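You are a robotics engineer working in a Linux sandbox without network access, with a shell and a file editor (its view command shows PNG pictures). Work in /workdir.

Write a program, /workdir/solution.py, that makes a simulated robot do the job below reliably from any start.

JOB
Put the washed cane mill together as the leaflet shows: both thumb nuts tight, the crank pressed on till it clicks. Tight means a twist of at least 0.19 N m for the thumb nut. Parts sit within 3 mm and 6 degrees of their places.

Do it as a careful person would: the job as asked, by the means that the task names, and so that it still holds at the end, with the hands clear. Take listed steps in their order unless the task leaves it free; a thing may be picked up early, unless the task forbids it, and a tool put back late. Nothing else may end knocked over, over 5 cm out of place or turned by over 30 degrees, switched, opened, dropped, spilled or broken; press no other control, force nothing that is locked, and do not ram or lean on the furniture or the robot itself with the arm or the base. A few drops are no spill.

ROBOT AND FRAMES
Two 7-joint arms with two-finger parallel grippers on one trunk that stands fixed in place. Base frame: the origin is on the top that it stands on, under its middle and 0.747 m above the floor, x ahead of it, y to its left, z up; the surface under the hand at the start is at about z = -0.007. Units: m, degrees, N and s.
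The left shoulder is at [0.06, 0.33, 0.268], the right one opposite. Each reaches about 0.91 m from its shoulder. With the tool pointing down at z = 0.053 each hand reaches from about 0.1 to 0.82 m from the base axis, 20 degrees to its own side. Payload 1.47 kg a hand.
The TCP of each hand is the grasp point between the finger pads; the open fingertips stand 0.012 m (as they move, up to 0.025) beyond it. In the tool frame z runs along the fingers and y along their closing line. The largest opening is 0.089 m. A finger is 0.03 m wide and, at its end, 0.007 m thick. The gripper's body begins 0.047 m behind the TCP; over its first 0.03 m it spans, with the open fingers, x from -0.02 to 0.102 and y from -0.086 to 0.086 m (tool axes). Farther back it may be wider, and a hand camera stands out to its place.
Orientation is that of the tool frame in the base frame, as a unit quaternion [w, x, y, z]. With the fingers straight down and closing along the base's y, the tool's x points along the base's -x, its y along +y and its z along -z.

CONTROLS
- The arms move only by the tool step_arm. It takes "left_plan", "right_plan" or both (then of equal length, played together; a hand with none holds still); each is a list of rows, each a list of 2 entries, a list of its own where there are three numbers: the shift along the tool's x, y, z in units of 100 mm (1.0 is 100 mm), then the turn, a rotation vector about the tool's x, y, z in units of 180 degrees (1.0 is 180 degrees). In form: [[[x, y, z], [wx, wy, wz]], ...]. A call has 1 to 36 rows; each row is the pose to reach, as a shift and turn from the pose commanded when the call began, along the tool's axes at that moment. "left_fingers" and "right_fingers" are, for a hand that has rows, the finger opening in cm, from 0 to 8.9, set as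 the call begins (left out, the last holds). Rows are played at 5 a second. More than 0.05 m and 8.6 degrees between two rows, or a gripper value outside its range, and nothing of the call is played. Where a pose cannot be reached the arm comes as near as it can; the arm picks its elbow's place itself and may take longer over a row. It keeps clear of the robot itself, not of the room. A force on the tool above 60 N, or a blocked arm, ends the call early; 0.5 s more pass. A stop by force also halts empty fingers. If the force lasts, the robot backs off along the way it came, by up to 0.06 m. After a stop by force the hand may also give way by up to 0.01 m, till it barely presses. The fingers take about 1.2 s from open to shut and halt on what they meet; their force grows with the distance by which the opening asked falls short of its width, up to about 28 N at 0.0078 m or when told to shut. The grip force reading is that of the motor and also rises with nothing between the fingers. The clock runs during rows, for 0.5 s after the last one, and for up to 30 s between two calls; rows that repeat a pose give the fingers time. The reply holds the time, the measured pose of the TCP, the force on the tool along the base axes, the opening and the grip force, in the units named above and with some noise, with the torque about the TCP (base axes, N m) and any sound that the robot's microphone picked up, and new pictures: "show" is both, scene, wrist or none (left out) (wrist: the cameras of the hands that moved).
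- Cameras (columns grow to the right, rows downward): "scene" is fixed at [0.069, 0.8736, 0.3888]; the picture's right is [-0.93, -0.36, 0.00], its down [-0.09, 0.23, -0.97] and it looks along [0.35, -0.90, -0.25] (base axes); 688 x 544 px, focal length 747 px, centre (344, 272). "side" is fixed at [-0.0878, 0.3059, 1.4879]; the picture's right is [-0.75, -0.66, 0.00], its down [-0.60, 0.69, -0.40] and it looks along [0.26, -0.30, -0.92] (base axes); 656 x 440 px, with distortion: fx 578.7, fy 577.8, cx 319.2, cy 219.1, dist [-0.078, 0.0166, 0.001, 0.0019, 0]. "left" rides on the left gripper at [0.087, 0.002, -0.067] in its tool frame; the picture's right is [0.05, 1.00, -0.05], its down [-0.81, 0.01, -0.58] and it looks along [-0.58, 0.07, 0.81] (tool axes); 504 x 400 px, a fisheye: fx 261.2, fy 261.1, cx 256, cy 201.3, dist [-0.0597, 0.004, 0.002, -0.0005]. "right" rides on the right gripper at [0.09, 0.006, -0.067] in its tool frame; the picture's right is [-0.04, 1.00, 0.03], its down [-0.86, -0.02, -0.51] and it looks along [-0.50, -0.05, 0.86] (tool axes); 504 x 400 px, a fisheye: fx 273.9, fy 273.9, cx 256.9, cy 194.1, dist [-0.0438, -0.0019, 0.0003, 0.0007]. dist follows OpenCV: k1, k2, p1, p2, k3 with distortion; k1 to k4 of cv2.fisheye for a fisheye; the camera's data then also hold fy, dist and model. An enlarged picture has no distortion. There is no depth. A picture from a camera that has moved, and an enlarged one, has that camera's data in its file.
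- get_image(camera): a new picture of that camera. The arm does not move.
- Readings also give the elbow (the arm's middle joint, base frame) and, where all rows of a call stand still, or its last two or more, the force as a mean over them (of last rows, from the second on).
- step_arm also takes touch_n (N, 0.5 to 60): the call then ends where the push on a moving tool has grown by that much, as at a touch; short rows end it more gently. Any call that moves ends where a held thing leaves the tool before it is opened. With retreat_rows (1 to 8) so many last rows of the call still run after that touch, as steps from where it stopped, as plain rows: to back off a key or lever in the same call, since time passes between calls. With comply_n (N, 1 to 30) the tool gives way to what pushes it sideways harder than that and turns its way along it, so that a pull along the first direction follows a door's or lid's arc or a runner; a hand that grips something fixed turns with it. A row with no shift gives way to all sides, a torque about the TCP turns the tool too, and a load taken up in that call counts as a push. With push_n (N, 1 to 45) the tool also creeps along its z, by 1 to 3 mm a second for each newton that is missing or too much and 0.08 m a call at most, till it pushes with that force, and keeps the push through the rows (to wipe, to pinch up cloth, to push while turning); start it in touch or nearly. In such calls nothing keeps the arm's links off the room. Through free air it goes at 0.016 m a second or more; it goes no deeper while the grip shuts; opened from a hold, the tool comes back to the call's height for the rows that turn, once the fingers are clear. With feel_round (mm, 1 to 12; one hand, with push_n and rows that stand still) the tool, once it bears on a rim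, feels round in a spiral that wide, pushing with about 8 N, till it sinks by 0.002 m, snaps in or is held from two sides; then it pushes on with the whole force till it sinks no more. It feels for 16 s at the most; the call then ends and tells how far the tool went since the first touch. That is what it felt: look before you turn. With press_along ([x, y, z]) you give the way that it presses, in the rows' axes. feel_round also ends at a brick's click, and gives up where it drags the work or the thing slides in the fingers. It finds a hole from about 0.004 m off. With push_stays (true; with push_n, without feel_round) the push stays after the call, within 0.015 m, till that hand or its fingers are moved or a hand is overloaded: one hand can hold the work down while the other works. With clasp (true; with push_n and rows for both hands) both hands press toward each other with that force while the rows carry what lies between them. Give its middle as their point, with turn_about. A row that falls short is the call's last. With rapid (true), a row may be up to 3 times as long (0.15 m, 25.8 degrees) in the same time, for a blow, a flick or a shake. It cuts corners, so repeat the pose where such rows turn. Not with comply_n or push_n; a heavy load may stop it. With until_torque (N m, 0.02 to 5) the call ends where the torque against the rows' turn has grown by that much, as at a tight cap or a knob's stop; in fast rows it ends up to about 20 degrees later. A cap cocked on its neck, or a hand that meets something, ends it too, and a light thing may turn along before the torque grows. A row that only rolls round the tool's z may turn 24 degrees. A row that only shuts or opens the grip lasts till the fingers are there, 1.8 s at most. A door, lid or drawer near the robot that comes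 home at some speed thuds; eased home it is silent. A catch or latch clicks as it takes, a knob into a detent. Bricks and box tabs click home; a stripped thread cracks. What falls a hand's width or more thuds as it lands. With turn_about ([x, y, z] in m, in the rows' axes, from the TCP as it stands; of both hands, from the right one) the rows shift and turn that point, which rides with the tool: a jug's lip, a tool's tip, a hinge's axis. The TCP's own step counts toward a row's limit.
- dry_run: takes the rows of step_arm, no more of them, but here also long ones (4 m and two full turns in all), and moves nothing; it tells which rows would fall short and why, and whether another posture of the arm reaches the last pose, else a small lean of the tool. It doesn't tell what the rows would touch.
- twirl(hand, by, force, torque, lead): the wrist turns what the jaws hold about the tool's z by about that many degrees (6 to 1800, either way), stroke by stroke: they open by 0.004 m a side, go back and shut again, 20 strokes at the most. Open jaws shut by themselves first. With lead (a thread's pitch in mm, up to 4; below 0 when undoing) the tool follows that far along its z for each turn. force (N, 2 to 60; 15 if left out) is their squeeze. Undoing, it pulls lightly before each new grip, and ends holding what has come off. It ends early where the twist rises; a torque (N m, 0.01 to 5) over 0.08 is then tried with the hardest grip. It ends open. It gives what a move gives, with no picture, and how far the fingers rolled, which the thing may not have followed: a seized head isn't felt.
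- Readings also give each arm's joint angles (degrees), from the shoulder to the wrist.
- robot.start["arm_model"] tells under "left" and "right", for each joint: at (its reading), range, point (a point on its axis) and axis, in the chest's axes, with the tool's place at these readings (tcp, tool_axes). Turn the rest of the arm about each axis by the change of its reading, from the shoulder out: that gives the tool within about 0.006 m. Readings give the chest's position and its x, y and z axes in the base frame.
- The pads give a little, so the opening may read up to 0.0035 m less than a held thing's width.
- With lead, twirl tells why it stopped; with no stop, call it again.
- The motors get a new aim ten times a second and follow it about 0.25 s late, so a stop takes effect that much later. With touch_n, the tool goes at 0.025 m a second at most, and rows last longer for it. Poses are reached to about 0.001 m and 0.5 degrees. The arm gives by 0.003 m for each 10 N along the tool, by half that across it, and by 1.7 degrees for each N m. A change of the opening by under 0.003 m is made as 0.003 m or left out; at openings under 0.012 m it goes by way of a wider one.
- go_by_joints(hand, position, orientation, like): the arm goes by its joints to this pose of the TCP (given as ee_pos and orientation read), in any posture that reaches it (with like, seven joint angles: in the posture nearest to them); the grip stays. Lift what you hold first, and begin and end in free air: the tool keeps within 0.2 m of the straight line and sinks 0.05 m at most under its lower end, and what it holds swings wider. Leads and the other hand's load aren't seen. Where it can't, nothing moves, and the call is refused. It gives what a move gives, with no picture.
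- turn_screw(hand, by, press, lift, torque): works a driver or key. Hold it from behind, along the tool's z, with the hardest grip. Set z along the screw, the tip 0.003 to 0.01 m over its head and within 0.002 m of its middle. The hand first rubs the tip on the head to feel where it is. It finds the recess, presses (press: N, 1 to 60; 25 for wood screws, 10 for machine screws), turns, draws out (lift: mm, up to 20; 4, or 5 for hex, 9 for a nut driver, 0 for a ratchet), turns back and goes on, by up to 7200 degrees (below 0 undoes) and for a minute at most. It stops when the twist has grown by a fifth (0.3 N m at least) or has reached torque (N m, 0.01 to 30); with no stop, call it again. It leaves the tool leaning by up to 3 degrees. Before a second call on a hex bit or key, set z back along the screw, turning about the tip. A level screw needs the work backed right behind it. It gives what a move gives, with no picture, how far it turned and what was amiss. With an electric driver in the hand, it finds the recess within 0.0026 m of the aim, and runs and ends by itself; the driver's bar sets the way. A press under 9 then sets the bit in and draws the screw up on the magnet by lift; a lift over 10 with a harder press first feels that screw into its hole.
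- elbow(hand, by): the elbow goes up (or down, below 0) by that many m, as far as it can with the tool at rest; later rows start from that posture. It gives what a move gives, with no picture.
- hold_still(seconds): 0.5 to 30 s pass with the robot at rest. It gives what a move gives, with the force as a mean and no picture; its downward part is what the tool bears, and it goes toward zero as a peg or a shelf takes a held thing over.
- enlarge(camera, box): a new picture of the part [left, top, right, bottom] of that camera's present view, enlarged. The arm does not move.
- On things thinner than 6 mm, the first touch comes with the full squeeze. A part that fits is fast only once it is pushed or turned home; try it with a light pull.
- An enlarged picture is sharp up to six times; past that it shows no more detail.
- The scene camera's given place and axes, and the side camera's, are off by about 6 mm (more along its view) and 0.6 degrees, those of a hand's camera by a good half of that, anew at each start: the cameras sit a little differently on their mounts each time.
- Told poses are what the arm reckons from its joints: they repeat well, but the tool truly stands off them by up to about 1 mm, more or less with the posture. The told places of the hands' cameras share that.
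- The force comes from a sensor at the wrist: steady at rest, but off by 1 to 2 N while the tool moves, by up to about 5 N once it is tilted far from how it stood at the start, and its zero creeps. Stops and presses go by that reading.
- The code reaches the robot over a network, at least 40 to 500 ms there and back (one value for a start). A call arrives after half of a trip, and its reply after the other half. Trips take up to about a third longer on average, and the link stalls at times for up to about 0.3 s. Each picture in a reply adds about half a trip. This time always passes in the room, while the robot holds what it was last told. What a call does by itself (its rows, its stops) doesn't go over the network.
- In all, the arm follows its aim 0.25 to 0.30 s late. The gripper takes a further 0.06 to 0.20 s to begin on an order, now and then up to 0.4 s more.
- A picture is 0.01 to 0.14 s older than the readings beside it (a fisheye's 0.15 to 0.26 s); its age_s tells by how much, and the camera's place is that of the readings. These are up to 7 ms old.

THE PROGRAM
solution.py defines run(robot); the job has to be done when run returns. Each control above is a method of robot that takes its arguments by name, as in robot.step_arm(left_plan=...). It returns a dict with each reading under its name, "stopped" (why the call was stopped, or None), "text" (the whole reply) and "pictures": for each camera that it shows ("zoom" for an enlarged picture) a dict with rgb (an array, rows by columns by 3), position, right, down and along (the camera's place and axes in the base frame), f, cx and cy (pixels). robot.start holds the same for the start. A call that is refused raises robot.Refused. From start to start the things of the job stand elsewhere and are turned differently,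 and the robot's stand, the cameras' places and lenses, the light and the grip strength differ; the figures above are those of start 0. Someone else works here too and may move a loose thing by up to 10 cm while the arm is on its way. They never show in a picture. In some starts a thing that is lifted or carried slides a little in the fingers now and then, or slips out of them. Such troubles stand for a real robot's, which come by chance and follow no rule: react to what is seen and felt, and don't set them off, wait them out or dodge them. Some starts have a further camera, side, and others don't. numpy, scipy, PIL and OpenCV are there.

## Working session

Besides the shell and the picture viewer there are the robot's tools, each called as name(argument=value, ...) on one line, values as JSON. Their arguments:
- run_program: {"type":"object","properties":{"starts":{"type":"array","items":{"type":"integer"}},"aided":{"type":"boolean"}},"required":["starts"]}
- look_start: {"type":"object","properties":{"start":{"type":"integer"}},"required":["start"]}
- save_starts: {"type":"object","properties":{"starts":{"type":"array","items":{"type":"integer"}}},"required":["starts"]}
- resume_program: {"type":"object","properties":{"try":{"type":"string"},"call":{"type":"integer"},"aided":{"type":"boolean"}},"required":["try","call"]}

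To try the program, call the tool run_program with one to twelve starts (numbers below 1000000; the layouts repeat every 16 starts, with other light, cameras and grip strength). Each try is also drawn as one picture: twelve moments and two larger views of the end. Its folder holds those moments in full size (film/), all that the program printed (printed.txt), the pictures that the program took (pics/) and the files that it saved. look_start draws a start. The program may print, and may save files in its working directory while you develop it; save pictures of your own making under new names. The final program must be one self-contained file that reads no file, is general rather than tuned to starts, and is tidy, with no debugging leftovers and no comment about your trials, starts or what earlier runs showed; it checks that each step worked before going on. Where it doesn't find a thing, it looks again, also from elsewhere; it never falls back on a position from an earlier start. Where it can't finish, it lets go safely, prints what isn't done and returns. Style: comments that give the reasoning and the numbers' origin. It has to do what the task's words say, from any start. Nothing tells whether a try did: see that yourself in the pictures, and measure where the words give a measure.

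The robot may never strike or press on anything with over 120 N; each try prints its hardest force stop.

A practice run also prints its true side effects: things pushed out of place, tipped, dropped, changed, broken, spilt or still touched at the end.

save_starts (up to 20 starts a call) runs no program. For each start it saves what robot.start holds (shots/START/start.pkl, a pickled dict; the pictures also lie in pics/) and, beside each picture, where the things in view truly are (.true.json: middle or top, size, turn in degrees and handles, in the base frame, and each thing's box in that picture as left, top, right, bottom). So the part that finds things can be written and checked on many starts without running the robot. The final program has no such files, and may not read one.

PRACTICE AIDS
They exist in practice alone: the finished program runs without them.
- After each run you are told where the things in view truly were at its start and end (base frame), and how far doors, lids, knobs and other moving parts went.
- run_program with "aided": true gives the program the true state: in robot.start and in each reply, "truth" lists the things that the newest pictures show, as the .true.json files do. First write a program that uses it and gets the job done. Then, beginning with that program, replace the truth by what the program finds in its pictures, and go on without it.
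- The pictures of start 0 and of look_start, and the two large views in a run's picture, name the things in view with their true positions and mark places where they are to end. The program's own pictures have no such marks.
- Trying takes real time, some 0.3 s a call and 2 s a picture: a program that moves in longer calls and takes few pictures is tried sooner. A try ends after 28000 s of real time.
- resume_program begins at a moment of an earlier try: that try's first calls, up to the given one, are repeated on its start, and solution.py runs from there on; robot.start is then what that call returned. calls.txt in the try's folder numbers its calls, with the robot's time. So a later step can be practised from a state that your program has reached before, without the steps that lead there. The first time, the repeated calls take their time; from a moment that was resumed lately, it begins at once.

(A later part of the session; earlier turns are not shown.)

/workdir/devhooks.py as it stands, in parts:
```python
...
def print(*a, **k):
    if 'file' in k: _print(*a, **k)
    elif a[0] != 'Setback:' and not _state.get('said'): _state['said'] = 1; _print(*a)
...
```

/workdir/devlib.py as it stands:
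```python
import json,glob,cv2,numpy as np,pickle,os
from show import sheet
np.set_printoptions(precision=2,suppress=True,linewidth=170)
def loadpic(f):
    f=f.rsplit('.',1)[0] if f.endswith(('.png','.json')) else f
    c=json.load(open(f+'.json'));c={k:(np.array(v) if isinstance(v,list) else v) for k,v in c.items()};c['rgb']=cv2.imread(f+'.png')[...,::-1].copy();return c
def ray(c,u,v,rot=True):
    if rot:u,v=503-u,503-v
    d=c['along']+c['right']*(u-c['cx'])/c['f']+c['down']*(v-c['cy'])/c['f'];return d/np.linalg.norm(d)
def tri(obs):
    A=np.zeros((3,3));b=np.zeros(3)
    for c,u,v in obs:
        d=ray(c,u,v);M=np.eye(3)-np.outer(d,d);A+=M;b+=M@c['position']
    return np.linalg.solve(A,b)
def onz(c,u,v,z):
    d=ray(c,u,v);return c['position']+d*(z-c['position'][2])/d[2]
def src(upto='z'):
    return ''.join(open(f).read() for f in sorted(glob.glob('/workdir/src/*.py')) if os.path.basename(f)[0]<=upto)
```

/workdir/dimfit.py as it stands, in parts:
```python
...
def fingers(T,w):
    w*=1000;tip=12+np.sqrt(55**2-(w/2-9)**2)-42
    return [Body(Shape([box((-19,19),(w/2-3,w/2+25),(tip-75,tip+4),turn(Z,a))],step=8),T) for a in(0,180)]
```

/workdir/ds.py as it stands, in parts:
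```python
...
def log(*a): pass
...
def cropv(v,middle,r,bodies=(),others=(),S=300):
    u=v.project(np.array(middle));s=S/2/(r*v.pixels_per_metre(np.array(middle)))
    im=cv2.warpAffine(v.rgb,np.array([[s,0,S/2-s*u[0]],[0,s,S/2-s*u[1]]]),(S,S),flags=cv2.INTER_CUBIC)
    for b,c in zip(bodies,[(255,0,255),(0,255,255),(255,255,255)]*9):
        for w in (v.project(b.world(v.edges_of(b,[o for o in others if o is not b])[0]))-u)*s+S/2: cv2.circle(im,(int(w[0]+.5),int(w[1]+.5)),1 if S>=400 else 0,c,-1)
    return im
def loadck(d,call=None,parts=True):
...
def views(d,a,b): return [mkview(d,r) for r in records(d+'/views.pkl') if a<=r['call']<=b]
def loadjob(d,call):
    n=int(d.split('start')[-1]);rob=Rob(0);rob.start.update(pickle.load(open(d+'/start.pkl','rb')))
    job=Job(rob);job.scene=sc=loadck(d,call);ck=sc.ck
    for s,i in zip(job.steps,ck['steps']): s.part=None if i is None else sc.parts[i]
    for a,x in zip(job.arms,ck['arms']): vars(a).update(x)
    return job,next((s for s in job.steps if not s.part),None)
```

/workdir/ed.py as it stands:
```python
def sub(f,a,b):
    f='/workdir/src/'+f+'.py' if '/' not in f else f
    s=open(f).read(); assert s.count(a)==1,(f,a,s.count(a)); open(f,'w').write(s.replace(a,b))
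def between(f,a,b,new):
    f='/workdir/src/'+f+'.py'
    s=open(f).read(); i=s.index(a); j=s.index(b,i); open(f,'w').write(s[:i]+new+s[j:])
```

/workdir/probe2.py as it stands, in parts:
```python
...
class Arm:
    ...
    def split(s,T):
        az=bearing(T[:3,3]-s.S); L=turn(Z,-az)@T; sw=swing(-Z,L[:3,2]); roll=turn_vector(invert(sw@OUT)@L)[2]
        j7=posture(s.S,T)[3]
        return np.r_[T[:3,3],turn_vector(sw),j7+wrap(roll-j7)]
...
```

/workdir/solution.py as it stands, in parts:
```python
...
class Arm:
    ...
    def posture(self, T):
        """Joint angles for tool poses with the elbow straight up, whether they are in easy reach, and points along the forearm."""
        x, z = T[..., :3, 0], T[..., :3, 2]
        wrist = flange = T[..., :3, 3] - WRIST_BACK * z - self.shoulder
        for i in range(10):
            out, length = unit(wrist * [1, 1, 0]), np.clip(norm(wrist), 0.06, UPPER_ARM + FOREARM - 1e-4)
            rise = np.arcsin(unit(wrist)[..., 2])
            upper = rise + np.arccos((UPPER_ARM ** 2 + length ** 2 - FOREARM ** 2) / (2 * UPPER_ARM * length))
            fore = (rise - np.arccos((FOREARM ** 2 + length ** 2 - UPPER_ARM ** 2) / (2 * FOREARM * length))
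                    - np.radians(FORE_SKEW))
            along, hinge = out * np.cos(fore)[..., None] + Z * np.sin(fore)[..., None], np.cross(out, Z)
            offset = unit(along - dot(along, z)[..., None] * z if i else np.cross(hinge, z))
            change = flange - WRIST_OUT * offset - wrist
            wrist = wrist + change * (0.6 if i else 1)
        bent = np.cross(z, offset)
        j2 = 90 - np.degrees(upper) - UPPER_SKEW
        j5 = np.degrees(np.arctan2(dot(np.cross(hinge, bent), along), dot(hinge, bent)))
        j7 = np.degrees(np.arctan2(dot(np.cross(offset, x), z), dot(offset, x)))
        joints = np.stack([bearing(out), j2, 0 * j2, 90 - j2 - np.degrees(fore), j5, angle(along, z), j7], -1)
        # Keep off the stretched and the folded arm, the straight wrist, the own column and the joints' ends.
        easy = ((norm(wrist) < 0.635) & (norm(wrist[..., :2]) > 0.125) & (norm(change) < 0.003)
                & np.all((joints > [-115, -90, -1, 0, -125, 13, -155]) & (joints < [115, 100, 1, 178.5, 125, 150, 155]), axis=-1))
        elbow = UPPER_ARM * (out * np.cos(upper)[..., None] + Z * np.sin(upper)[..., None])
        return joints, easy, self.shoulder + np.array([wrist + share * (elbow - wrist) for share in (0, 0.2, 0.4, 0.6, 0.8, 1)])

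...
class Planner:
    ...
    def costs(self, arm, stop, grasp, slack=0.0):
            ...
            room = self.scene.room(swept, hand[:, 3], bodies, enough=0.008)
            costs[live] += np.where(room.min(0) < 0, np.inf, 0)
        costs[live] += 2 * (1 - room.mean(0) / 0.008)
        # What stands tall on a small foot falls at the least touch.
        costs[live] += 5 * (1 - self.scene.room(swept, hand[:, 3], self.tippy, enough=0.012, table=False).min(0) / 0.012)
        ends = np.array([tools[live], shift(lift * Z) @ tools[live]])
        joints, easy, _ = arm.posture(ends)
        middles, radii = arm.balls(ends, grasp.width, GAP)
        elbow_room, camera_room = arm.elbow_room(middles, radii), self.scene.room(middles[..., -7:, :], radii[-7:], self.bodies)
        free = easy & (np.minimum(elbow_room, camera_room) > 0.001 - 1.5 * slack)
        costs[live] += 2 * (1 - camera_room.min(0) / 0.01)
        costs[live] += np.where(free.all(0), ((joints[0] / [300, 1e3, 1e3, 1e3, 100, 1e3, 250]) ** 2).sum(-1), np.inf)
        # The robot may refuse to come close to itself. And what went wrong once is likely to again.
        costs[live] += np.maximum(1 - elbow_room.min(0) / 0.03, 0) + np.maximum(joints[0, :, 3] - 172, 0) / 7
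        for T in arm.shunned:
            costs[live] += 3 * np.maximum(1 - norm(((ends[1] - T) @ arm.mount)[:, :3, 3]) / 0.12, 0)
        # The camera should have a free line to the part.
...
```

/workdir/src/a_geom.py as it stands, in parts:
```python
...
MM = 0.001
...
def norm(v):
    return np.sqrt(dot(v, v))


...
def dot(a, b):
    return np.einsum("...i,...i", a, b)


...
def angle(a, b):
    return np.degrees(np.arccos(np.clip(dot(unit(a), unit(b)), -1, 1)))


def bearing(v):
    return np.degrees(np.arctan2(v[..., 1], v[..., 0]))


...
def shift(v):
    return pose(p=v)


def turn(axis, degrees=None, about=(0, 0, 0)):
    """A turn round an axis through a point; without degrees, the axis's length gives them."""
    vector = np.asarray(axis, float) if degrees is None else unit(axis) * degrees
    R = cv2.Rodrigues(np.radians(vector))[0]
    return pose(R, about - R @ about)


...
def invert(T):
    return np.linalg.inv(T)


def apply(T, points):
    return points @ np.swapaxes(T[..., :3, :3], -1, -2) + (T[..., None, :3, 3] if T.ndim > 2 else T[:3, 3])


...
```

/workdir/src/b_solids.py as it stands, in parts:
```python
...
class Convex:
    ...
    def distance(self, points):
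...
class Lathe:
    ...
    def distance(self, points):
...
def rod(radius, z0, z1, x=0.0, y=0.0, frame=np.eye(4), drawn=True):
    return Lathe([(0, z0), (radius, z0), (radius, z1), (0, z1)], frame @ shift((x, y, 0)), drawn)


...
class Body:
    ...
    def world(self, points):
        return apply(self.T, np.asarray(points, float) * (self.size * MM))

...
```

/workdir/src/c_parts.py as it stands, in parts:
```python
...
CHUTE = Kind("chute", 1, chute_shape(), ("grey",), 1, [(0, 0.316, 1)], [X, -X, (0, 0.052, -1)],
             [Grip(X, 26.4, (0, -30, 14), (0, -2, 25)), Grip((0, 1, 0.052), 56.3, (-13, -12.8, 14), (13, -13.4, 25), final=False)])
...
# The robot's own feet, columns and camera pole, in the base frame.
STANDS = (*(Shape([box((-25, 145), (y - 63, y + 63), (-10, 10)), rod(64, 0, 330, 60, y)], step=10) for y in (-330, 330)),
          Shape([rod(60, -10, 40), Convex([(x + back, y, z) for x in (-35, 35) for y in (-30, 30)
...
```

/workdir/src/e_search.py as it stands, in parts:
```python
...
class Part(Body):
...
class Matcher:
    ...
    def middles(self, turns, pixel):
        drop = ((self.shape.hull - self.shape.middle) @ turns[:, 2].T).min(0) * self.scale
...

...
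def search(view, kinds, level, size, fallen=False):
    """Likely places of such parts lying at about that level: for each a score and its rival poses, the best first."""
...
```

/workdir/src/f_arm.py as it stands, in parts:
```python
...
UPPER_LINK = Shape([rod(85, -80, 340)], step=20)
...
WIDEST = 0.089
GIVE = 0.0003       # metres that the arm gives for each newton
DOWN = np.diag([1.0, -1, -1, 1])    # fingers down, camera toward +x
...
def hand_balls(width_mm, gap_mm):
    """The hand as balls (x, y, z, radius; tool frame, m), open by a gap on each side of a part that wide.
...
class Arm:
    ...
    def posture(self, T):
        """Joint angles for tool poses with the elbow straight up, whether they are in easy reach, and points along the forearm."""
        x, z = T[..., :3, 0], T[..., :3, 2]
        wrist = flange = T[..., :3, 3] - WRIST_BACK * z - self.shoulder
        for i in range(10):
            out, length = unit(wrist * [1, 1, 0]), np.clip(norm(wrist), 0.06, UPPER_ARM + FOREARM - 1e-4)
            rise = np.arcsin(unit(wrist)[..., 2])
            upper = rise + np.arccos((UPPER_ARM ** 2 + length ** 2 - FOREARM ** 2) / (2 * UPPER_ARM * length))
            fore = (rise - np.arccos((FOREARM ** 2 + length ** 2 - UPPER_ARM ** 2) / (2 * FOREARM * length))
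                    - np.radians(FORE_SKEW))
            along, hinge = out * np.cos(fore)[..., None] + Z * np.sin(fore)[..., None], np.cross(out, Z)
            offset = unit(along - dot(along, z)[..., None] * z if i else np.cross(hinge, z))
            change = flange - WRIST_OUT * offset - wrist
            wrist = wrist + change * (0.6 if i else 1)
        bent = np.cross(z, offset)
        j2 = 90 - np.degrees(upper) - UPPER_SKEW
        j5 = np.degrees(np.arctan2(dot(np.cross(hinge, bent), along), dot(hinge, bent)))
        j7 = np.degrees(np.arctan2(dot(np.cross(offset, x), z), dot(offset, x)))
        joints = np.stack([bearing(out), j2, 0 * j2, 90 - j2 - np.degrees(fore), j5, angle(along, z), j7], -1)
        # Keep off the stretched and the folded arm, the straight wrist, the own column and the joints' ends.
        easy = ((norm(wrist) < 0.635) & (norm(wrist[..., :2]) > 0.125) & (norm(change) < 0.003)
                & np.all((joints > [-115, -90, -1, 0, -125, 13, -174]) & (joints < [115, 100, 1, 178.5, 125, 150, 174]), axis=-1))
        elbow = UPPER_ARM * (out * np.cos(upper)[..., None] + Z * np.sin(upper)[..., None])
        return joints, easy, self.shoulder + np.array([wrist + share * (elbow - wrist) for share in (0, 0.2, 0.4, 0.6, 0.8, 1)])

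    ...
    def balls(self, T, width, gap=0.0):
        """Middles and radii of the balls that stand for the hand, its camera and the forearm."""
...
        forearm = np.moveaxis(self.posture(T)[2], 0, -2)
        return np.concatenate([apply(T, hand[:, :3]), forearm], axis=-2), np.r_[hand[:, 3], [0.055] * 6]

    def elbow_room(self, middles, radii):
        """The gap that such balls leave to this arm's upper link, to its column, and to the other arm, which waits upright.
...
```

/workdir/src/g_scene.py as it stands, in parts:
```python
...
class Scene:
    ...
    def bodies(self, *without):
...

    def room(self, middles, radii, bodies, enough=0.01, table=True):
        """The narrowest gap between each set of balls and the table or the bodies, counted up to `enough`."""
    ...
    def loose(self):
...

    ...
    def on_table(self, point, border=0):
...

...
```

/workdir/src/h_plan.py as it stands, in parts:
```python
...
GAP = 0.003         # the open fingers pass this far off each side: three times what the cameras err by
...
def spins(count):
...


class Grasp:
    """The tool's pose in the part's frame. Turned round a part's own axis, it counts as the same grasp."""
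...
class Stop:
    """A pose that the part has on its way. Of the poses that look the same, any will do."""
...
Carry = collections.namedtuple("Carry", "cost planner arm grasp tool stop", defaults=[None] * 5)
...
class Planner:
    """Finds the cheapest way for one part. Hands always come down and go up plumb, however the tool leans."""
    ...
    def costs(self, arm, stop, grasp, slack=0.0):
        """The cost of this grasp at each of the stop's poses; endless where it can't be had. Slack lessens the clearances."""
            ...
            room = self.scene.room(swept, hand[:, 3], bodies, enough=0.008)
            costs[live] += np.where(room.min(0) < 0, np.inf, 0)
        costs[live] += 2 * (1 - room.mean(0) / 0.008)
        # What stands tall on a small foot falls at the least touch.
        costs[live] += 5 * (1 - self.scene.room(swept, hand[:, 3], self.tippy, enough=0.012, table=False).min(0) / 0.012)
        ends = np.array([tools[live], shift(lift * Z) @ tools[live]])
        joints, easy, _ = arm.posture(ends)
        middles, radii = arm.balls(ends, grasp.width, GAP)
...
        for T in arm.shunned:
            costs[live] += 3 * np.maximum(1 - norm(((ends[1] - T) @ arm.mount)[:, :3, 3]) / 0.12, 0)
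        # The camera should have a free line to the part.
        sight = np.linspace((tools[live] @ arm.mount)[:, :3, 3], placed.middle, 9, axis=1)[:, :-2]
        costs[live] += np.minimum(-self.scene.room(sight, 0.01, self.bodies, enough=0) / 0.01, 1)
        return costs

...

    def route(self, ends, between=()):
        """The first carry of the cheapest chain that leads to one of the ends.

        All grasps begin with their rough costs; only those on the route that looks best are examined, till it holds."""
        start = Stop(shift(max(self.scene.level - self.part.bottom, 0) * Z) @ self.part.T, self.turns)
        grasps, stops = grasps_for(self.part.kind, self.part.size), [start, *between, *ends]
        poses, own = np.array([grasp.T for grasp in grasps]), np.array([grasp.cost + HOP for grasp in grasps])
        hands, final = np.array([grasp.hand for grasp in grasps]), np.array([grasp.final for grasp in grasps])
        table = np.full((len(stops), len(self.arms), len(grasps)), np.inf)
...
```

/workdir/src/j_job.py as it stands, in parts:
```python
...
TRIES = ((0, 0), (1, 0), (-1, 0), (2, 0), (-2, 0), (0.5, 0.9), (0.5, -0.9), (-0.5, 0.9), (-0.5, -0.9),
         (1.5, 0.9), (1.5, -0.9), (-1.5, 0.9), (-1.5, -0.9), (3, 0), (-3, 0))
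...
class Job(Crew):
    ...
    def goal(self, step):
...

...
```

```bash
cd /workdir && export OPENBLAS_NUM_THREADS=1 && python3 - <<'E'
from ed import *
sub('f_arm','[-115, -90, -1, 0, -125, 13, -155]) & (joints < [115, 100, 1, 178.5, 125, 150, 155])','[-115, -90, -1, 0, -125, 13, -174]) & (joints < [115, 100, 1, 178.5, 125, 150, 174])')
sub('f_arm','''        hand = np.vstack([hand_balls(round(width / MM), round(gap / MM)), [*apply(self.mount, -0.017 * Z), 0.021]])
''','''        hand = np.vstack([hand_balls(round(width / MM), round(gap / MM)), np.c_[apply(self.mount, CAMERA[:, :3]), CAMERA[:, 3]]])
''')
sub('f_arm','''WIDEST = 0.089
''','''# The camera's housing is a cube of 28 mm behind its lens: here as balls (x, y, z, radius).
CAMERA = np.array(list(itertools.product((-7, 7), (-8, 8), (-23, -11), [10]))) * MM
WIDEST = 0.089
''')
between('h_plan','        elbow_room, camera_room =','        for T in arm.shunned','''        elbow_room = arm.elbow_room(middles, radii).min(0)
        camera_room = self.scene.room(middles[..., len(hand):, :], radii[len(hand):], self.bodies).min(0)
        # The robot itself refuses to come too close to its body, so a pose near that limit is at least worth a try.
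        free = easy.all(0) & (np.minimum(elbow_room + 0.007, camera_room) > -1.5 * slack)
        costs[live] += np.where(free, 2 * (1 - camera_room / 0.01) + np.interp(elbow_room, (-0.007, 0, 0.03), (6, 1, 0)), np.inf)
        costs[live] += ((joints[0] / [300, 1e3, 1e3, 1e3, 100, 1e3, 250]) ** 2).sum(-1)
        costs[live] += np.maximum(np.abs(joints[0, :, 3::3]) - (172, 150), 0).sum(-1) / 7      # near the joints' ends
        # What went wrong once is likely to again.
''')
E
timeout 570 python3 t_all.py '[14,27]' '[(0,0),(-7,0),(5,5)]' v
```

```text
(14, -7, 0)
40s
  bush in the top plate (rig FAIL NOT DONE
  crank clicked onto the lon | crank l 12.8 t30 | crank l 4.7 t5
(14, 0, 0)
48s
  bush in the top plate (lef | bush l 12.9 t15 | bush l 6.4 t0
  bush in the top plate (rig | bush l 27.6 t35 | bush l 14.1 t40 | bush l 6.4 t0
  crank clicked onto the lon | crank l 12.8 t30 | crank l 4.7 t5
(14, 5, 5)
47s
  bush in the top plate (lef | bush l 12.9 t15 | bush l 6.4 t0
  bush in the top plate (rig | bush l 24.2 t35 | bush l 14.1 t40 | bush l 6.4 t0
  crank clicked onto the lon | crank l 12.8 t30 | crank l 4.7 t5
(27, 0, 0)
45s
  short-axle roller in its b | short l 12.1 t24 | short r 4.5 t0
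  strainer on the cup        | strai r 10.4 t30
  chute in the small slot    | chute r 13.7 t3 | chute l 9.2 t18
  bush in the top plate (rig | bush r 13.8 t30 | bush r 6.3 t0
  thumb nut tight on its stu | thumb r 12.4 t21 | thumb r 5.1 t0
  crank clicked onto the lon | crank r 15.5 t34 | crank l 4.8 t5
(27, -7, 0)
46s
  short-axle roller in its b | short l 12.1 t24 | short r 4.5 t0
  strainer on the cup        | strai r 11.3 t30
  chute in the small slot    | chute r 15.3 t3 | chute l 10.9 t18
  bush in the top plate (rig | bush r 14.0 t30 | bush r 6.3 t0
  thumb nut tight on its stu | thumb r 12.4 t21 | thumb r 5.1 t0
  crank clicked onto the lon | crank r 15.5 t34 | crank l 4.8 t5
(27, 5, 5)
41s
  short-axle roller in its b | short l 12.1 t24 | short r 4.5 t0
  strainer on the cup        | strai r 10.1 t30
  chute in the small slot    | chute r 13.4 t3 | chute l 9.0 t18
  bush in the top plate (rig | bush r 12.6 t30
  thumb nut tight on its stu | thumb r 12.4 t21 | thumb r 5.1 t0
  crank clicked onto the lon | crank r 15.3 t49 | crank l 4.8 t5
```

```bash
cd /workdir && export OPENBLAS_NUM_THREADS=1 && sed -n 75,170p src/g_scene.py && grep -n "class Part" -A42 src/e_search.py
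```

```text
        lifts = self.level - hull[:, 2].min() + np.arange(0, 0.055, 0.0015)
        sunk = -self.room(hull + lifts[:, None, None] * ray, 0.0, self.fixtures(), enough=0)
        # Brushing a wall is no reason to lift it onto the wall.
        best = np.argmin(sunk + lifts / 4)
        part.T = shift(lifts[best] * ray) @ part.T
        return sunk[best] < 0.005

    def short_of(self, kind):
        return kind.count - sum(part.kind is kind for part in self.parts)

    def loose(self):
        return [part for part in self.parts if not part.fitted]

    def forget(self, part):
        self.parts.remove(part)
        self.lost.append(np.r_[part.middle[:2], self.level])
        self.doubts.append(part)

    def on_table(self, point, border=0):
        x, y, _ = self.mill.local(point)
        return TABLE_X[0] + border < x < TABLE_X[1] - border and TABLE_Y[0] + border < y < TABLE_Y[1] - border

    def showing(self, part, views, share=0.5):
        """Of the pictures that show so much of the part, the best one from each standpoint."""
        core, others = part.world(part.shape.core[:50]), self.bodies(part)
        ranked = sorted(((view.visible(core, others).mean(), i) for i, view in enumerate(views) if view.shows(part.middle)))
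        return list({tuple(views[i].eye.round(2)): views[i] for seen, i in ranked if seen > share}.values())[-3:]

    def likeness(self, part, views, reach=0.004, give=(0.005, 0.005, 0.002), lean=(6, 6, 10), axes=np.eye(3), instead_of=None):
        """Fits the part to the pictures, and tells how well its edges and its colour are borne out."""
        others, tints = self.bodies(part, instead_of), []
        fit(part, views, others, reach, give, lean, axes)
        if part.kind.turns == TEETH:
            # Teeth that start far out of step don't pull into step by themselves.
            trials = [Body(part.shape, part.T @ turn(Z, third * 120 / TEETH), part.size) for third in (-1, 1)]
            for trial in trials:
                fit(trial, views, others, 0.002, give, lean, axes)
            vars(part).update(vars(max(part, *trials, key=lambda body: body.evidence)))
        core = part.world(part.shape.core[:50])
        for view in views:
            u, v = view.project(core[view.visible(core, others)]).round().astype(int).T
            if len(u):
                tints.append(colour_mask(view.rgb[None, v, u], view.gains, part.kind.colours).mean())
        part.likeness = part.support * min(np.mean(tints or [0]) / 0.6, 1)
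        return part.likeness

    def true_twin(self, part, views):
        """The part as it was just fitted, or its twin if that explains clearly more edges."""
        if twin := part.twin():
            self.likeness(twin, views, reach=0.002, instead_of=part)
            if twin.evidence > part.evidence + 0.02 * part.seen:
                return twin
        return part

    def examine(self, score, rivals, eye, views):
        """The rival pose that explains most edges. What matches well in one picture only may stand on something."""
        rivals = [part for part in rivals[:4] if self.lay_down(part, eye)]
        raised = [Part(part.kind, shift(lift * unit(eye - part.middle)) @ part.T, part.size)
                  for part in rivals[:1] for lift in (0.006, 0.012, 0.019)]
        tried = []
        for parts in (rivals, raised):
            tried += [part for part in parts if self.likeness(part, self.showing(part, views)) > 0.6 * LIKELY]
            if score < 0.6 or any(part.likeness > SURE for part in tried):
                break
        if not tried:
            return None
        best = max(tried, key=lambda part: part.evidence)
        views = self.showing(best, views)
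        best = self.true_twin(best, views)
        doubts = sum(part.kind is best.kind and norm(part.middle - best.middle) < 0.008 for part in self.doubts)
        best.likeness *= DOUBT ** (doubts + (len(views) < 2))
        return best

    def recognise(self, views, fallen=False):
        """Adds the missing parts that these pictures show."""
        wanted, found, tried = [kind for kind in KINDS if self.short_of(kind)], [], []
        places = [(score, rivals, view.eye) for view in views
                  for score, rivals in search(view, wanted, self.level + 0.003, self.mill.size, fallen) if score > 0.45]
        for score, rivals, eye in sorted(places, key=lambda place: -place[0]):
            first, sure = rivals[0], [part for part in found if part.likeness > SURE]
            if (self.on_table(first.middle) and sum(part.kind is first.kind for part in sure) < self.short_of(first.kind)
                    and sum(kind is first.kind and norm(middle - first.middle) < 0.015 for kind, middle in tried) < 2
                    and self.lay_down(first, eye) and not any(map(first.overlaps, self.parts + sure))):
                tried.append((first.kind, first.middle))
                found += filter(None, [self.examine(score, rivals, eye, views)])
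        self.found = found  #D
        for part in sorted(found, key=lambda part: -part.likeness):
            if part.likeness > LIKELY and self.short_of(part.kind) and not any(map(part.overlaps, self.parts)):
                part.square_up()
                self.parts.append(part)
                log('found', part.kind.name, part.likeness, part.middle / MM, 'tilt', angle(part.T[:3, 2], Z))  #D


13:class Part(Body):
14-    def __init__(self, kind, T, size):
15-        super().__init__(kind.shape, T, size)
16-        self.kind, self.fitted, self.likeness = kind, False, 1.0
17-
18-    @property
19-    def bottom(self):
20-        return self.world(self.shape.hull)[:, 2].min()
21-
22-    @property
23-    def attitude(self):
24-        return pose(self.T[:3, :3])
25-
26-    def twin(self):
27-        """What is easily taken for this part: a roller with the other axle, or the part itself the other way round."""
28-        if self.kind is CHUTE:
29-            return Part(CHUTE, turn(Z, 180, self.middle) @ self.T, self.size)
30-        if self.kind.turns == TEETH:
31-            return Part(LONG_ROLLER if self.kind is SHORT_ROLLER else SHORT_ROLLER, self.T, self.size)
32-        if not self.kind.turns or self.kind is FEED_PLATE:
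33-            return Part(self.kind, turn(self.T[:3, 0], 180, self.middle) @ self.T, self.size)
34-        return None
35-
36-    def square_up(self):
37-        """A part that stands upright to within what the cameras err by does so exactly."""
38-        if self.T[2, 2] > 0 and np.ptp(self.world(self.shape.skin * [1, 1, 0])[:, 2]) < 0.0026:
39-            self.T = swing(self.T[:3, 2], Z, self.middle) @ self.T
40-
41-    def overlaps(self, other):
42-        apart = norm(self.middle - other.middle)
43-        return apart < 0.012 or apart < self.radius + other.radius and any(
44-            np.mean(a.distance(b.world(b.shape.core)) < 0) > 0.08 for a, b in ((self, other), (other, self)))
45-
46-    def turned_from(self, T):
47-        """Degrees between this pose and T, not counting turns that leave the part looking the same."""
48-        lean = angle(self.T[:3, 2], T[:3, 2])
49-        if not self.kind.turns or lean > 90:
50-            return lean
51-        spin = turn_vector(invert(T) @ swing(self.T[:3, 2], T[:3, 2]) @ self.T)[2]
52-        return np.hypot(lean, wrap(spin, 360 / self.kind.turns))
53-
54-
55-def colour_gains(views):
```

```bash
cd /workdir && export OPENBLAS_NUM_THREADS=1 && python3 - <<'E'
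from ed import *
sub('c_parts','(y - 63, y + 63), (-10, 10))','(y - 63, y + 63), (-20, 2))')
sub('c_parts','rod(64, 0, 330, 60, y)','rod(64, -10, 330, 60, y)')
sub('h_plan','''    def route(self, ends, between=()):''','''    def shoves(self):
        """Ways to slide the part 70 mm with the backs of the shut fingers. The further from tall things it ends, the better."""
        scene, part, hand = self.scene, self.part, hand_balls(0, round(GAP / MM))
        skin = part.world(part.shape.skin)
        for heading in spins(24):
            way = heading[:3, 1]
            moves = np.array([shift(length * way) for length in np.linspace(0, 0.07, 6)])
            stops, end = [Stop(move @ part.T, 1) for move in moves], apply(moves[-1], part.middle)
            if not scene.on_table(end, border=50) or scene.room(apply(moves[1:], skin), 0.0, self.bodies, table=False).min() < -0.001:
                continue
            openness = min(body.distance(end[None] + 0.1 * Z, within=0.1)[0] for body in self.bodies)
            for lean, flip, arm in itertools.product(range(-60, 61, 15), spins(2), self.arms):
                tool = heading @ turn(Y, lean) @ flip @ DOWN
                balls = apply(tool, hand[:, :3]) - hand[:, 3:] * Z
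                foot = np.r_[balls[balls[:, 2] < balls[:, 2].min() + 0.01, :2].mean(0), balls[:, 2].min()]
                behind = part.middle - (dot(part.middle - skin, way).max() + 0.018) * way
                tool = shift(np.r_[behind[:2], part.bottom + 0.002] - foot) @ tool
                grasp = Grasp(part.kind.grips[0], invert(part.T) @ tool, 0)
                cost = np.mean([self.costs(arm, stop, grasp) for stop in stops[::2]]) - openness / 0.01
                yield Carry(cost, self, arm if np.isfinite(cost) else None, grasp, tool, stops[-1])

    def route(self, ends, between=()):''')
E
cat > t_sh.py <<'E'
from ds import *
np.set_printoptions(precision=1,suppress=True,linewidth=200)
for dx,dy in((0,0),(-7,0),(5,5),(-5,-6)):
    job,step=loadjob('runs/033_start14',99999); sc=job.scene
    for p in [sc.mill,*sc.parts]: p.T=shift((dx*MM,dy*MM,0))@p.T
    p=[p for p in sc.loose() if p.kind is step.kind][0]; pl=Planner(job,p); t=time.time()
    S=sorted(pl.shoves(),key=lambda c:c.cost); print(dx,dy,len(S),sum(bool(c.arm) for c in S),time.time()-t,sorted({round(bearing((c.stop.T-p.T)[:3,3])) for c in S}))
    for c in S[:3]:
        if c.arm: print('  ',round(c.cost,1),c.arm.side,(c.stop.T-p.T)[:3,3]/MM,angle(c.tool[:3,2],-Z).round(),norm(c.tool[:2,3]-(0.06,0.33))/MM,c.arm.posture(c.tool)[0])
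E
python3 t_sh.py
```

```text
0 0 180 4 0.939471960067749 [-105, -90, -75, 75, 90]
   -3.8 left [18.1 67.6  0. ] 30.0 111.9144153674629 [-21.5 -18.6  -0.  174.3  -4.   54.2  -3.3]
   -3.5 left [  0. -70.   0.] 30.0 109.42496917747967 [  3.8 -19.   -0.  174.6   2.3  54.4   1.9]
   -2.5 left [-18.1 -67.6   0. ] 30.0 116.89250857229763 [ -3.7 -17.9  -0.  173.8   7.   53.9   5.7]
-7 0 144 0 0.7352898120880127 [-90, -75, 75, 90]
5 5 216 6 1.0637378692626953 [-105, -90, -75, 75, 90, 105]
   -5.8 left [18.1 67.6  0. ] 30.0 114.28399370331103 [-19.8 -17.8  -0.  173.7  -2.9  54.1  -2.4]
   -5.6 left [  0. -70.   0.] 30.0 115.0928212241445 [  5.1 -17.7  -0.  173.6   3.1  54.1   2.6]
   -5.0 left [ 18.1 -67.6   0. ] 30.0 106.91484013783939 [ 12.6 -19.5  -0.  175.   -1.5  54.5  -1.2]
-5 -6 144 1 0.7611989974975586 [-90, -75, 75, 90]
   -0.5 left [18.1 67.6  0. ] 30.0 110.46205958606423 [-23.6 -19.1  -0.  174.7  -5.3  54.2  -4.4]
```

```bash
cd /workdir && awk '/carry chute/{f=1} /carry top plate/{f=0} f' runs/033_start12/log.txt | grep -v "home\|host\|hold\| in (\|review\|pressed" | cut -c1-170 | tail -52
```

```text
[828s c529 cpu90] == carry chute in the small slot | chute [ 458.59 -295.9    10.56] right cost 5.28 w 26.4 lean 11.66 0.03 final
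[837s c535 cpu90] locate chute 0.84 241 [ 0.24 -0.58  1.01] tilt 11.93 z 0.61
[842s c537 cpu90] locate chute 0.69 186 [-0.01 -1.11  0.17] tilt 9.58 z 1.07
[842s c537 cpu90] TROUBLE the chute lies otherwise than it seemed
[846s c538 cpu91] == carry chute in the small slot | chute [ 458.82 -297.58   11.74] right cost 5.3 w 26.4 lean 9.58 0.03 final
[849s c544 cpu91] locate chute 0.79 167 [0.2  0.92 0.22] tilt 11.34 z 1.06
[854s c546 cpu91] locate chute 0.72 190 [-0.11 -0.89 -0.25] tilt 9.6 z 1.04
[859s c549 cpu91] closed 26.9 for 26.88 [ 0.5 -0.5 -0.2]
[878s c559 cpu91] try (0, 0)
[885s c566 cpu91] try (1, 0)
[892s c573 cpu91] try (-1, 0)
[899s c580 cpu92] try (2, 0)
[906s c587 cpu92] try (-2, 0)
[913s c594 cpu92] try (0.5, 0.9)
[920s c601 cpu92] try (0.5, -0.9)
[926s c608 cpu92] try (-0.5, 0.9)
[933s c615 cpu92] try (-0.5, -0.9)
[940s c622 cpu92] try (1.5, 0.9)
[947s c629 cpu93] try (1.5, -0.9)
[954s c636 cpu93] try (-1.5, 0.9)
[961s c643 cpu93] try (-1.5, -0.9)
[968s c650 cpu93] try (3, 0)
[979s c655 cpu93] firm 0.67 0.51
[982s c659 cpu93] sits chute 0.74 197 [-3.03 -0.05  0.85] 0.59
[1001s c667 cpu93] sits chute 0.75 517 [-2.75  1.3   2.54] 1.67
[1001s c667 cpu93] TROUBLE the chute sits askew
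[1001s c667 cpu94] == carry chute in the small slot | chute [261.44 -57.92  45.97] left cost 5.18 w 26.4 lean 1.71 0.03 final
[1004s c668 cpu94] via 2 True
[1010s c672 cpu94] locate chute 0.94 173 [ 0.1  -1.73  0.01] tilt 1.4 z 33.09
[1014s c674 cpu94] locate chute 0.92 197 [-0.02 -0.41 -1.62] tilt 0.46 z 31.53
[1014s c674 cpu94] TROUBLE the chute looks different from near by
[1017s c675 cpu97] == carry chute in the small slot | chute [262.42 -60.05  44.04] left cost 7.41 w 26.4 lean 6.03 0.03 final
[1024s c679 cpu97] locate chute 0.88 172 [-0.11  0.35  0.63] tilt 6.89 z 30.13
[1024s c679 cpu97] TROUBLE the chute looks different from near by
[1024s c679 cpu98] == carry chute in the small slot | chute [261.81 -59.66  44.87] left cost 5.2 w 26.4 lean 0.88 0.03 final
[1028s c683 cpu98] locate chute 0.94 172 [-0.16 -0.32  0.3 ] tilt 2.58 z 32.14
[1028s c683 cpu98] TROUBLE the chute looks different from near by
[1028s c683 cpu101] == carry chute in the small slot | chute [262.5  -59.04  45.37] left cost 7.36 w 26.4 lean 5.59 0.03 final
[1035s c687 cpu101] locate chute 0.83 172 [-0.47 -0.46  0.44] tilt 6.61 z 31.4
[1035s c687 cpu101] TROUBLE the chute looks different from near by
[1035s c687 cpu102] == carry chute in the small slot | chute [261.64 -59.52  45.76] left cost 5.17 w 26.4 lean 0.79 0.03 final
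[1040s c691 cpu102] locate chute 0.94 172 [ 0.01 -0.02 -0.08] tilt 1.51 z 32.86
[1044s c693 cpu102] locate chute 0.93 197 [-0.34 -0.48 -1.15] tilt 0.79 z 31.65
[1048s c696 cpu102] closed 27.1 for 26.88 [-0.1  0.1  0.7]
[1062s c706 cpu102] try (0, 0)
[1069s c713 cpu103] try (1, 0)
[1076s c720 cpu103] try (-1, 0)
[1083s c727 cpu103] try (2, 0)
[1095s c733 cpu103] firm 0.25 0.25
[1099s c737 cpu103] sits chute 0.91 197 [-2.47 -0.31  0.42] 0.36
```

```bash
cd /workdir && export OPENBLAS_NUM_THREADS=1 && cat > t_sits.py <<'E'
from ds import *
import re
np.set_printoptions(precision=1,suppress=True,linewidth=200)
R=collections.defaultdict(list)
for d in sum((sorted(glob.glob(f'runs/{r}_start*')) for r in sys.argv[2:]),[]):
    try: M=loadck(d).mill
    except Exception: continue
    tr=None;last=None
    for l in open(d+'/log.txt'):
        if m:=re.search(r'try \((.*)\)',l): tr=eval(m[1]);n=TRIES.index(tr) if tr in TRIES else -1
        if m:=re.search(r'\] in \(0, 0\) \[([^\]]*)\]',l): last=np.array(m[1].split(),float)
        if (m:=re.search(r'sits (.*?) ([\d.]+) \d+ \[([^\]]*)\] ([\d.]+)',l)) and tr is not None:
            v=np.array(m[3].split(),float)@M.T[:3,:3]
            R[m[1]].append(np.r_[v,float(m[4]),tr,n])
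            if m[1]==sys.argv[1]: print(d[5:],round(M.size,3),m[2],v,m[4],tr,last)
            tr=None
for k,v in R.items(): v=np.array(v);print(f'{k:18}',len(v),'mean',v.mean(0),'sd',v.std(0))
E
python3 t_sits.py chute 026 029 033
```

```text
026_start0 1.031 0.91 [0.2 0.  2.2] 0.48 (0.2, 0) [-0.4  0.   3.6]
026_start10 1.005 0.89 [-0.   1.5  0.1] 3.19 (0.2, 0) [0.1 0.2 2. ]
026_start13 0.979 0.95 [ 0.3 -2.2  0.4] 0.9 (2, 0) [-0.   0.1  1.3]
026_start14 1.026 0.88 [-0.  -0.6  0.2] 0.8 (0.2, 0) [-0.5  0.2  0.6]
026_start5 1.046 0.9 [ 0.  -0.7  0.3] 0.43 (0.2, 0) [0.4 0.2 2.5]
026_start6 0.995 0.87 [ 0.2 -2.6  0.5] 0.84 (2, 0) [0.1 0.  2.2]
026_start9 1.002 0.45 [ 0.1 -0.4  0.4] 0.41 (0.2, 0) [0.3 0.  0.4]
029_start0 1.031 0.92 [ 0.2 -0.3  2.4] 0.44 (1, 0) [ 0.5 -0.2  4. ]
029_start1 0.994 0.88 [0.4 0.9 0.2] 1.99 (0, 0) [-0.1 -0.3  3.4]
029_start10 1.006 0.94 [-0.1 -0.   0.2] 0.27 (1, 0) [0.4 0.4 2.6]
029_start2 1.01 0.86 [ 0.2  0.4 -0.2] 0.37 (0, 0) [-0.1 -0.3  1.6]
029_start3 0.996 0.93 [0.3 0.2 0. ] 0.27 (1, 0) [ 0.5 -0.6  2.4]
029_start4 1.018 0.92 [ 0.2 -0.5  0. ] 0.36 (2, 0) [ 0.8 -0.5  2.4]
029_start7 0.979 0.92 [ 0.3 -0.  -0.1] 0.61 (0, 0) [-0.   0.1  2.1]
029_start8 1.029 0.94 [-0.2 -0.1  0.3] 0.73 (0, 0) [-0.2  0.4 -0.3]
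033_start0 1.032 0.94 [ 0.7 -0.3  0.2] 0.25 (1, 0) [ 0.5 -0.5  3.7]
033_start12 1.018 0.74 [ 0.1 -3.   0.9] 0.59 (3, 0) [ 2.6 -0.1  0.7]
033_start12 1.018 0.91 [ 0.4 -2.5  0.4] 0.36 (2, 0) [ 2.6 -0.3  0.2]
033_start13 0.979 0.76 [ 0.3 -0.5  0.2] 0.8 (0, 0) [ 1.2 -0.4  2.4]
033_start14 1.027 0.86 [-0.   0.3  0.4] 0.64 (1, 0) [0.2 0.3 2.7]
033_start5 1.046 0.92 [ 0.2 -0.8  0.7] 0.58 (1, 0) [ 0.4 -0.   2.8]
033_start6 0.995 0.91 [ 0.1 -2.5  0.3] 0.5 (3, 0) [2.5 0.  1.5]
033_start9 1.002 0.91 [ 0.3 -1.9 -0.1] 0.57 (1.5, -0.9) [ 2.4 -0.7  2.2]
bush               142 mean [-0.1 -0.  -0.   0.3  0.   0.  -0.3] sd [0.5 0.5 0.6 0.1 0.3 0.1 0.6]
long-axle roller   28 mean [-0.1 -0.3 -0.8  0.5  0.1  0.  -0.4] sd [0.3 0.4 1.1 0.6 0.2 0.  0.5]
short-axle roller  54 mean [-0.1 -0.1 -0.7  0.7  0.1 -0.  -0.4] sd [0.4 0.5 1.  2.1 0.1 0.2 0.5]
feed plate         25 mean [ 0.1 -0.9  0.6  0.4  0.4  0.   0.3] sd [0.4 0.6 0.7 0.3 0.8 0.  1.4]
cup                25 mean [ 0.  -0.   0.4  0.1  0.1  0.  -0.3] sd [0.5 0.4 0.3 0.  0.1 0.  0.5]
strainer           24 mean [-0.3  0.1  0.5  0.1  0.1  0.  -0.3] sd [0.5 0.4 0.3 0.  0.1 0.  0.5]
chute              23 mean [ 0.2 -0.7  0.4  0.7  1.  -0.   2.1] sd [0.2 1.2 0.6 0.6 0.9 0.2 4.1]
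top plate          22 mean [-0.   0.2  0.2  0.4  0.1  0.  -0.3] sd [0.3 0.3 0.3 0.1 0.1 0.  0.5]
crank              13 mean [ 0.6  0.1 -1.2  1.8  0.2  0.   0.1] sd [0.9 0.3 0.8 2.1 0.4 0.  0.5]
```

```bash
cd /workdir && export OPENBLAS_NUM_THREADS=1 && ls runs/033_start12 | grep -v "^ck" | tr '\n' ' ' && cat > t_cv.py <<'E'
from ds import *
import re
ims=[]
for d in ('033_start12','033_start6','033_start0'):
    d='runs/'+d
    c=int([re.search(r' c(\d+) ',l)[1] for l in open(d+'/log.txt') if 'sits chute' in l][-1])
    job,step=loadjob(d,c-1);sc=job.scene;v=views(d,c,c)[0]
    p=Part(CHUTE,job.goal(step),sc.mill.size)
    ims.append(np.vstack([cv2.resize(v.rgb,(440,440))[::-1,::-1],cropv(v,p.middle,0.042,[p],[b for b in sc.bodies() if getattr(b,'kind',0) is not CHUTE],440)[::-1,::-1]]))
cv2.imwrite('v/a.png',np.hstack(ims)[...,::-1])
E
python3 t_cv.py
```

```text
calls.txt film film.png log.txt pics printed.txt replies.txt solution.py start.pkl views.pkl 
```

View /workdir/v/a.png

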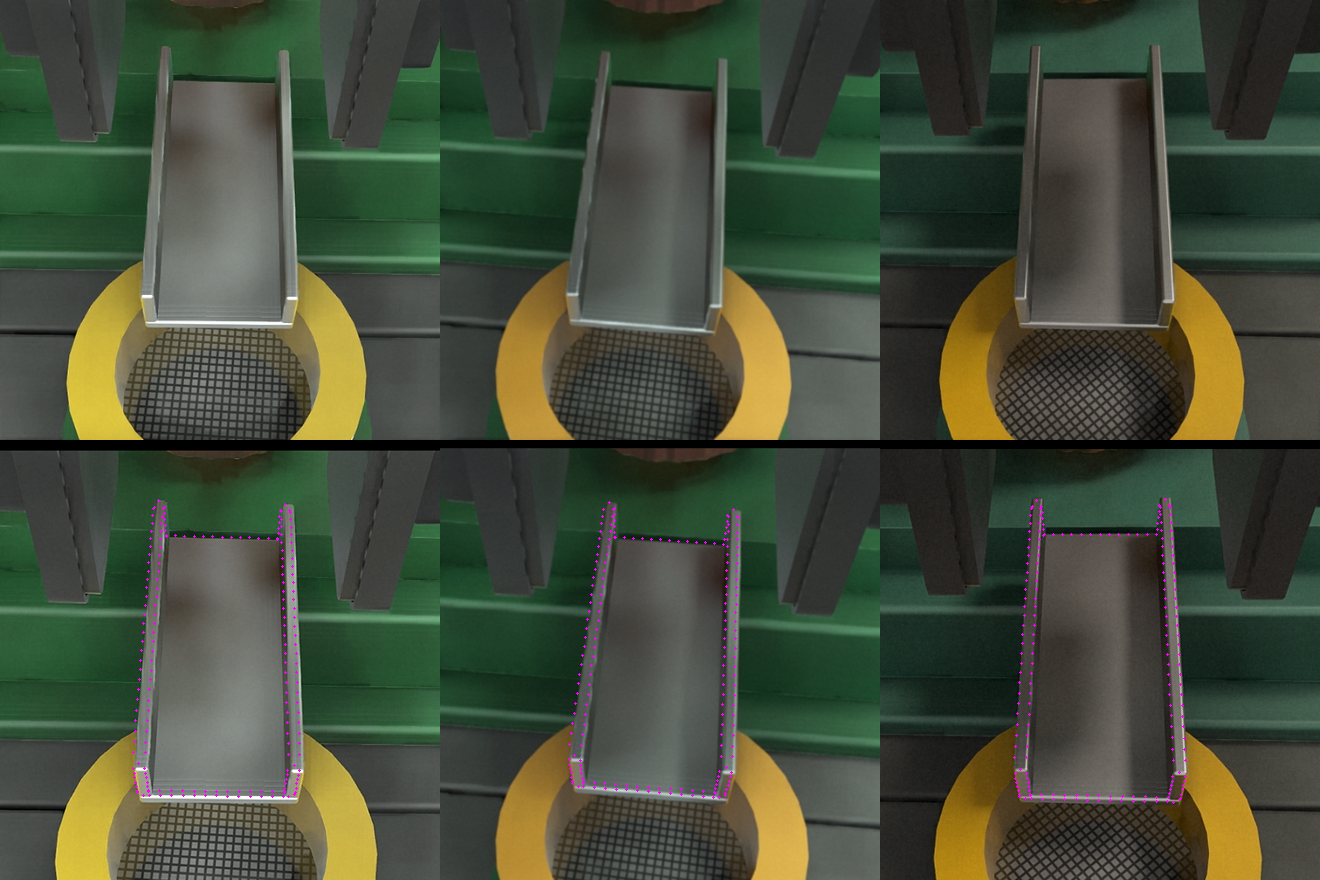

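```bash
cd /workdir && export OPENBLAS_NUM_THREADS=1 && sed -n 1,140p src/d_vision.py
```

```text
# ----------------------------------------------------------------------------
# Fitting a shape's edges to enlarged (and so undistorted) pictures
# ----------------------------------------------------------------------------

# Brightness and two colour differences: brass on pine differs in colour more than in brightness.
OPPONENT = np.array([[0.33, 0.34, 0.33], [0.7, -0.7, 0.0], [0.3, 0.3, -0.6]], np.float32)
FAINTEST_EDGE = 4.0     # grey levels; just above what the grain leaves after smoothing


class View:
    """An enlarged picture, the camera's pose, and the hand's own parts that stand in its way."""

    def __init__(self, picture, T, screens=(), gains=(1, 1, 1)):
        self.rgb, self.f, self.gains = picture["rgb"], picture["f"], np.float32(gains)
        self.centre = np.array([picture["cx"], picture["cy"]]) - 0.5
        self.T, self.screens = T, list(screens)

    @property
    def eye(self):
        return self.T[:3, 3]

    def project(self, points):
        q = (points - self.eye) @ self.T[:3, :3]
        return self.centre + self.f * q[..., :2] / np.maximum(q[..., 2:], 1e-3)

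    def shows(self, points, border=4):
        uv = self.project(points)
        return np.all((uv > border) & (uv < np.array(self.rgb.shape[1::-1]) - 1 - border), axis=-1)

    def pixels_per_metre(self, points):
        return self.f / ((points - self.eye) @ self.T[:3, 2])

    def on_level(self, uv, z):
        rays = np.column_stack([(uv - self.centre) / self.f, np.ones(len(uv))]) @ self.T[:3, :3].T
        return self.eye + rays * ((z - self.eye[2]) / np.minimum(rays[:, 2:], -0.2))

    def visible(self, points, others):
        seen = self.shows(points)
        if seen.any():
            # Only bodies near the line of sight can hide anything.
            middle = points[seen].mean(0)
            spread, line = norm(points[seen] - middle).max(), self.eye - middle
            for body in (*self.screens, *others):
                along = np.clip((body.middle - middle) @ line / (line @ line), 0, 1)
                if seen.any() and norm(body.middle - middle - along * line) < body.radius + spread:
                    seen[seen] = ~body.hides(points[seen], self.eye)
        return seen

    def edges_of(self, body, others):
        """Edge points of the body (in its own frame) that this picture ought to show."""
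        points, tangents = body.shape.seen_edges(body.local(self.eye))
        world = body.world(points)
        across = norm(np.cross(tangents @ body.T[:3, :3].T, unit(world - self.eye))) > 0.3
        seen = across & self.visible(world, others)
        return points[seen], tangents[seen]

    def find_edges(self, points, tangents, reach, slide):
        """Looks across each predicted edge for the real one, within reach (m).

        Gives the offsets in pixels, their contrast, their direction, and how an offset changes as its point moves."""
        uv, scale = self.project(points), self.pixels_per_metre(points)
        along = unit(self.project(points + 1e-4 * tangents) - uv)
        across = along[:, ::-1] * [1, -1]
        span = max(3.0, reach * np.median(scale))
        step, blur = span / 9, max(1.0, span / 12)
        side = 2 * blur
        grid = (slide + uv[:, None, None] + across[:, None, None] * (np.arange(-11, 12) * step)[:, None]
                + along[:, None, None] * np.array([-side, 0, side])[:, None, None])
        u0, v0 = np.maximum(grid.min((0, 1, 2)) - 3 * blur, 0).astype(int)
        u1, v1 = np.maximum(grid.max((0, 1, 2)) + 3 * blur, 0).astype(int) + 2
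        crop = self.rgb[v0:v1, u0:u1]
        if not crop.size:
            return np.zeros(len(uv)), np.zeros(len(uv)), across, np.zeros((len(uv), 3))
        image = cv2.GaussianBlur(cv2.transform(crop.astype(np.float32), OPPONENT), (0, 0), blur)
        strip = cv2.remap(image, (grid - [u0, v0]).reshape(len(uv), -1, 2).astype(np.float32), None,
                          cv2.INTER_LINEAR, borderMode=cv2.BORDER_REPLICATE).reshape(len(uv), 3, 23, 3)
        # A step of height h, blurred, has the slope h / (2.5 blur). Edges that run over 30 degrees off cancel out.
        rise = norm((strip[:, :, 2:] - strip[:, :, :-2]).mean(1)) / (2 * step)
        skew = norm(strip[:, 2, 1:-1] - strip[:, 0, 1:-1]) / (2 * side)
        left, mid, right = rise[:, :-2], rise[:, 1:-1], rise[:, 2:]
        contrast = np.sqrt(np.maximum(mid ** 2 - 3 * skew[:, 1:-1] ** 2, 0)) * 2.5 * blur
        contrast *= (mid >= left) & (mid > right) & (contrast > FAINTEST_EDGE)
        offset = (np.arange(-9, 10) + 0.5 * (right - left) / np.maximum(2 * mid - left - right, 1e-6)) * step
        best = np.argmax(contrast / (contrast + 15) * np.exp(-(np.arange(-9, 10) / 8) ** 2), axis=1)
        rows = np.arange(len(uv))
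        slope = np.column_stack([across, -dot(across, uv - self.centre) / self.f]) * scale[:, None]
        return np.clip(offset[rows, best], -span, span), contrast[rows, best], across, slope @ self.T[:3, :3].T


def fit(body, views, others=(), reach=0.004, give=(0.01,) * 3, lean=(10.0,) * 3, axes=np.eye(3)):
    """Moves the body so that its edges lie on those in the pictures; returns the share of them that do,
    in the direction where it is least: a plank's joint or a board's rim bears out one direction alone.

    give (m) and lean (degrees), along and round `axes`, say how far the first guess may be off."""
    guess, pivot, count = body.T, body.middle, 6 + 2 * len(views)
    # Pictures from different postures disagree by 0.15 % of their distance, so each may slide that far.
    slides = np.repeat([0.0015 * view.f if len(views) > 1 else 0.01 for view in views], 2)
    stiffness, slid = 1 / np.r_[give, np.radians(lean), slides] ** 2, np.zeros(len(slides))
    reaches = [reach * 0.55 ** i for i in range(9) if reach * 0.55 ** i > 0.0007] + [0.0005, 0.0005]
    edges, seen_at = [], None
    body.support = body.seen = body.evidence = 0
    for reach in reaches:
        if seen_at is None or norm(apply(body.T - seen_at, body.shape.corners * MM)).max() > 0.004:
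            edges, seen_at = [view.edges_of(body, others) for view in views], body.T
        rows = []
        for i, (view, (points, tangents)) in enumerate(zip(views, edges)):
            if len(points) > 5:
                world, J = body.world(points), np.zeros((len(points), count))
                offset, contrast, across, slope = view.find_edges(world, tangents @ body.T[:3, :3].T, reach,
                                                                  slid[2 * i:2 * i + 2])
                # An edge is good to half a pixel, and the drawing to 0.1 mm.
                scale = view.pixels_per_metre(world)
                noise = np.hypot(0.5, 0.0001 * scale)
                J[:, :3], J[:, 3:6], J[:, 6 + 2 * i:8 + 2 * i] = slope @ axes, np.cross(world - body.middle, slope) @ axes, across
                rows.append(np.column_stack([J / noise[:, None], offset / noise, contrast,
                                             np.maximum(reach * scale / noise, 4)]))
        if not rows:
            return 0.0
        rows = np.vstack(rows)
        J, (offset, contrast, limit) = rows[:, :count], rows[:, count:].T
        gone = np.r_[(body.middle - pivot) @ axes, np.radians(turn_vector(body.T @ invert(guess))) @ axes, slid]
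        move = np.zeros(count)
        for tight in (1.2, 0.8, 0.6, 0.6):
            weight = contrast / (contrast + 10) * np.maximum(1 - ((offset - J @ move) / (tight * limit)) ** 2, 0) ** 2
            # Neighbouring points err together, and coarse rounds are less sure than fine ones.
            weight *= 0.2 * (4 / limit) ** 2
            move = np.linalg.solve((J.T * weight) @ J + np.diag(stiffness), (J.T * weight) @ offset - stiffness * gone)
        body.T = shift(axes @ move[:3]) @ turn(axes @ np.degrees(move[3:6]), about=body.middle) @ body.T
        slid += move[6:]
    found, normals = (contrast > 0) & (np.abs(offset - J @ move) < 2.5), unit(J[:, :3])
    slack = 0.12 * len(found) * np.eye(3)
    shares = np.linalg.solve(normals.T @ normals + slack, normals[found].T @ normals[found] + found.mean() * slack)
    body.support, body.seen = np.linalg.eigvals(shares).real.min(), len(found)
    body.evidence = 2 * found.sum() - len(found)
    return body.support
```

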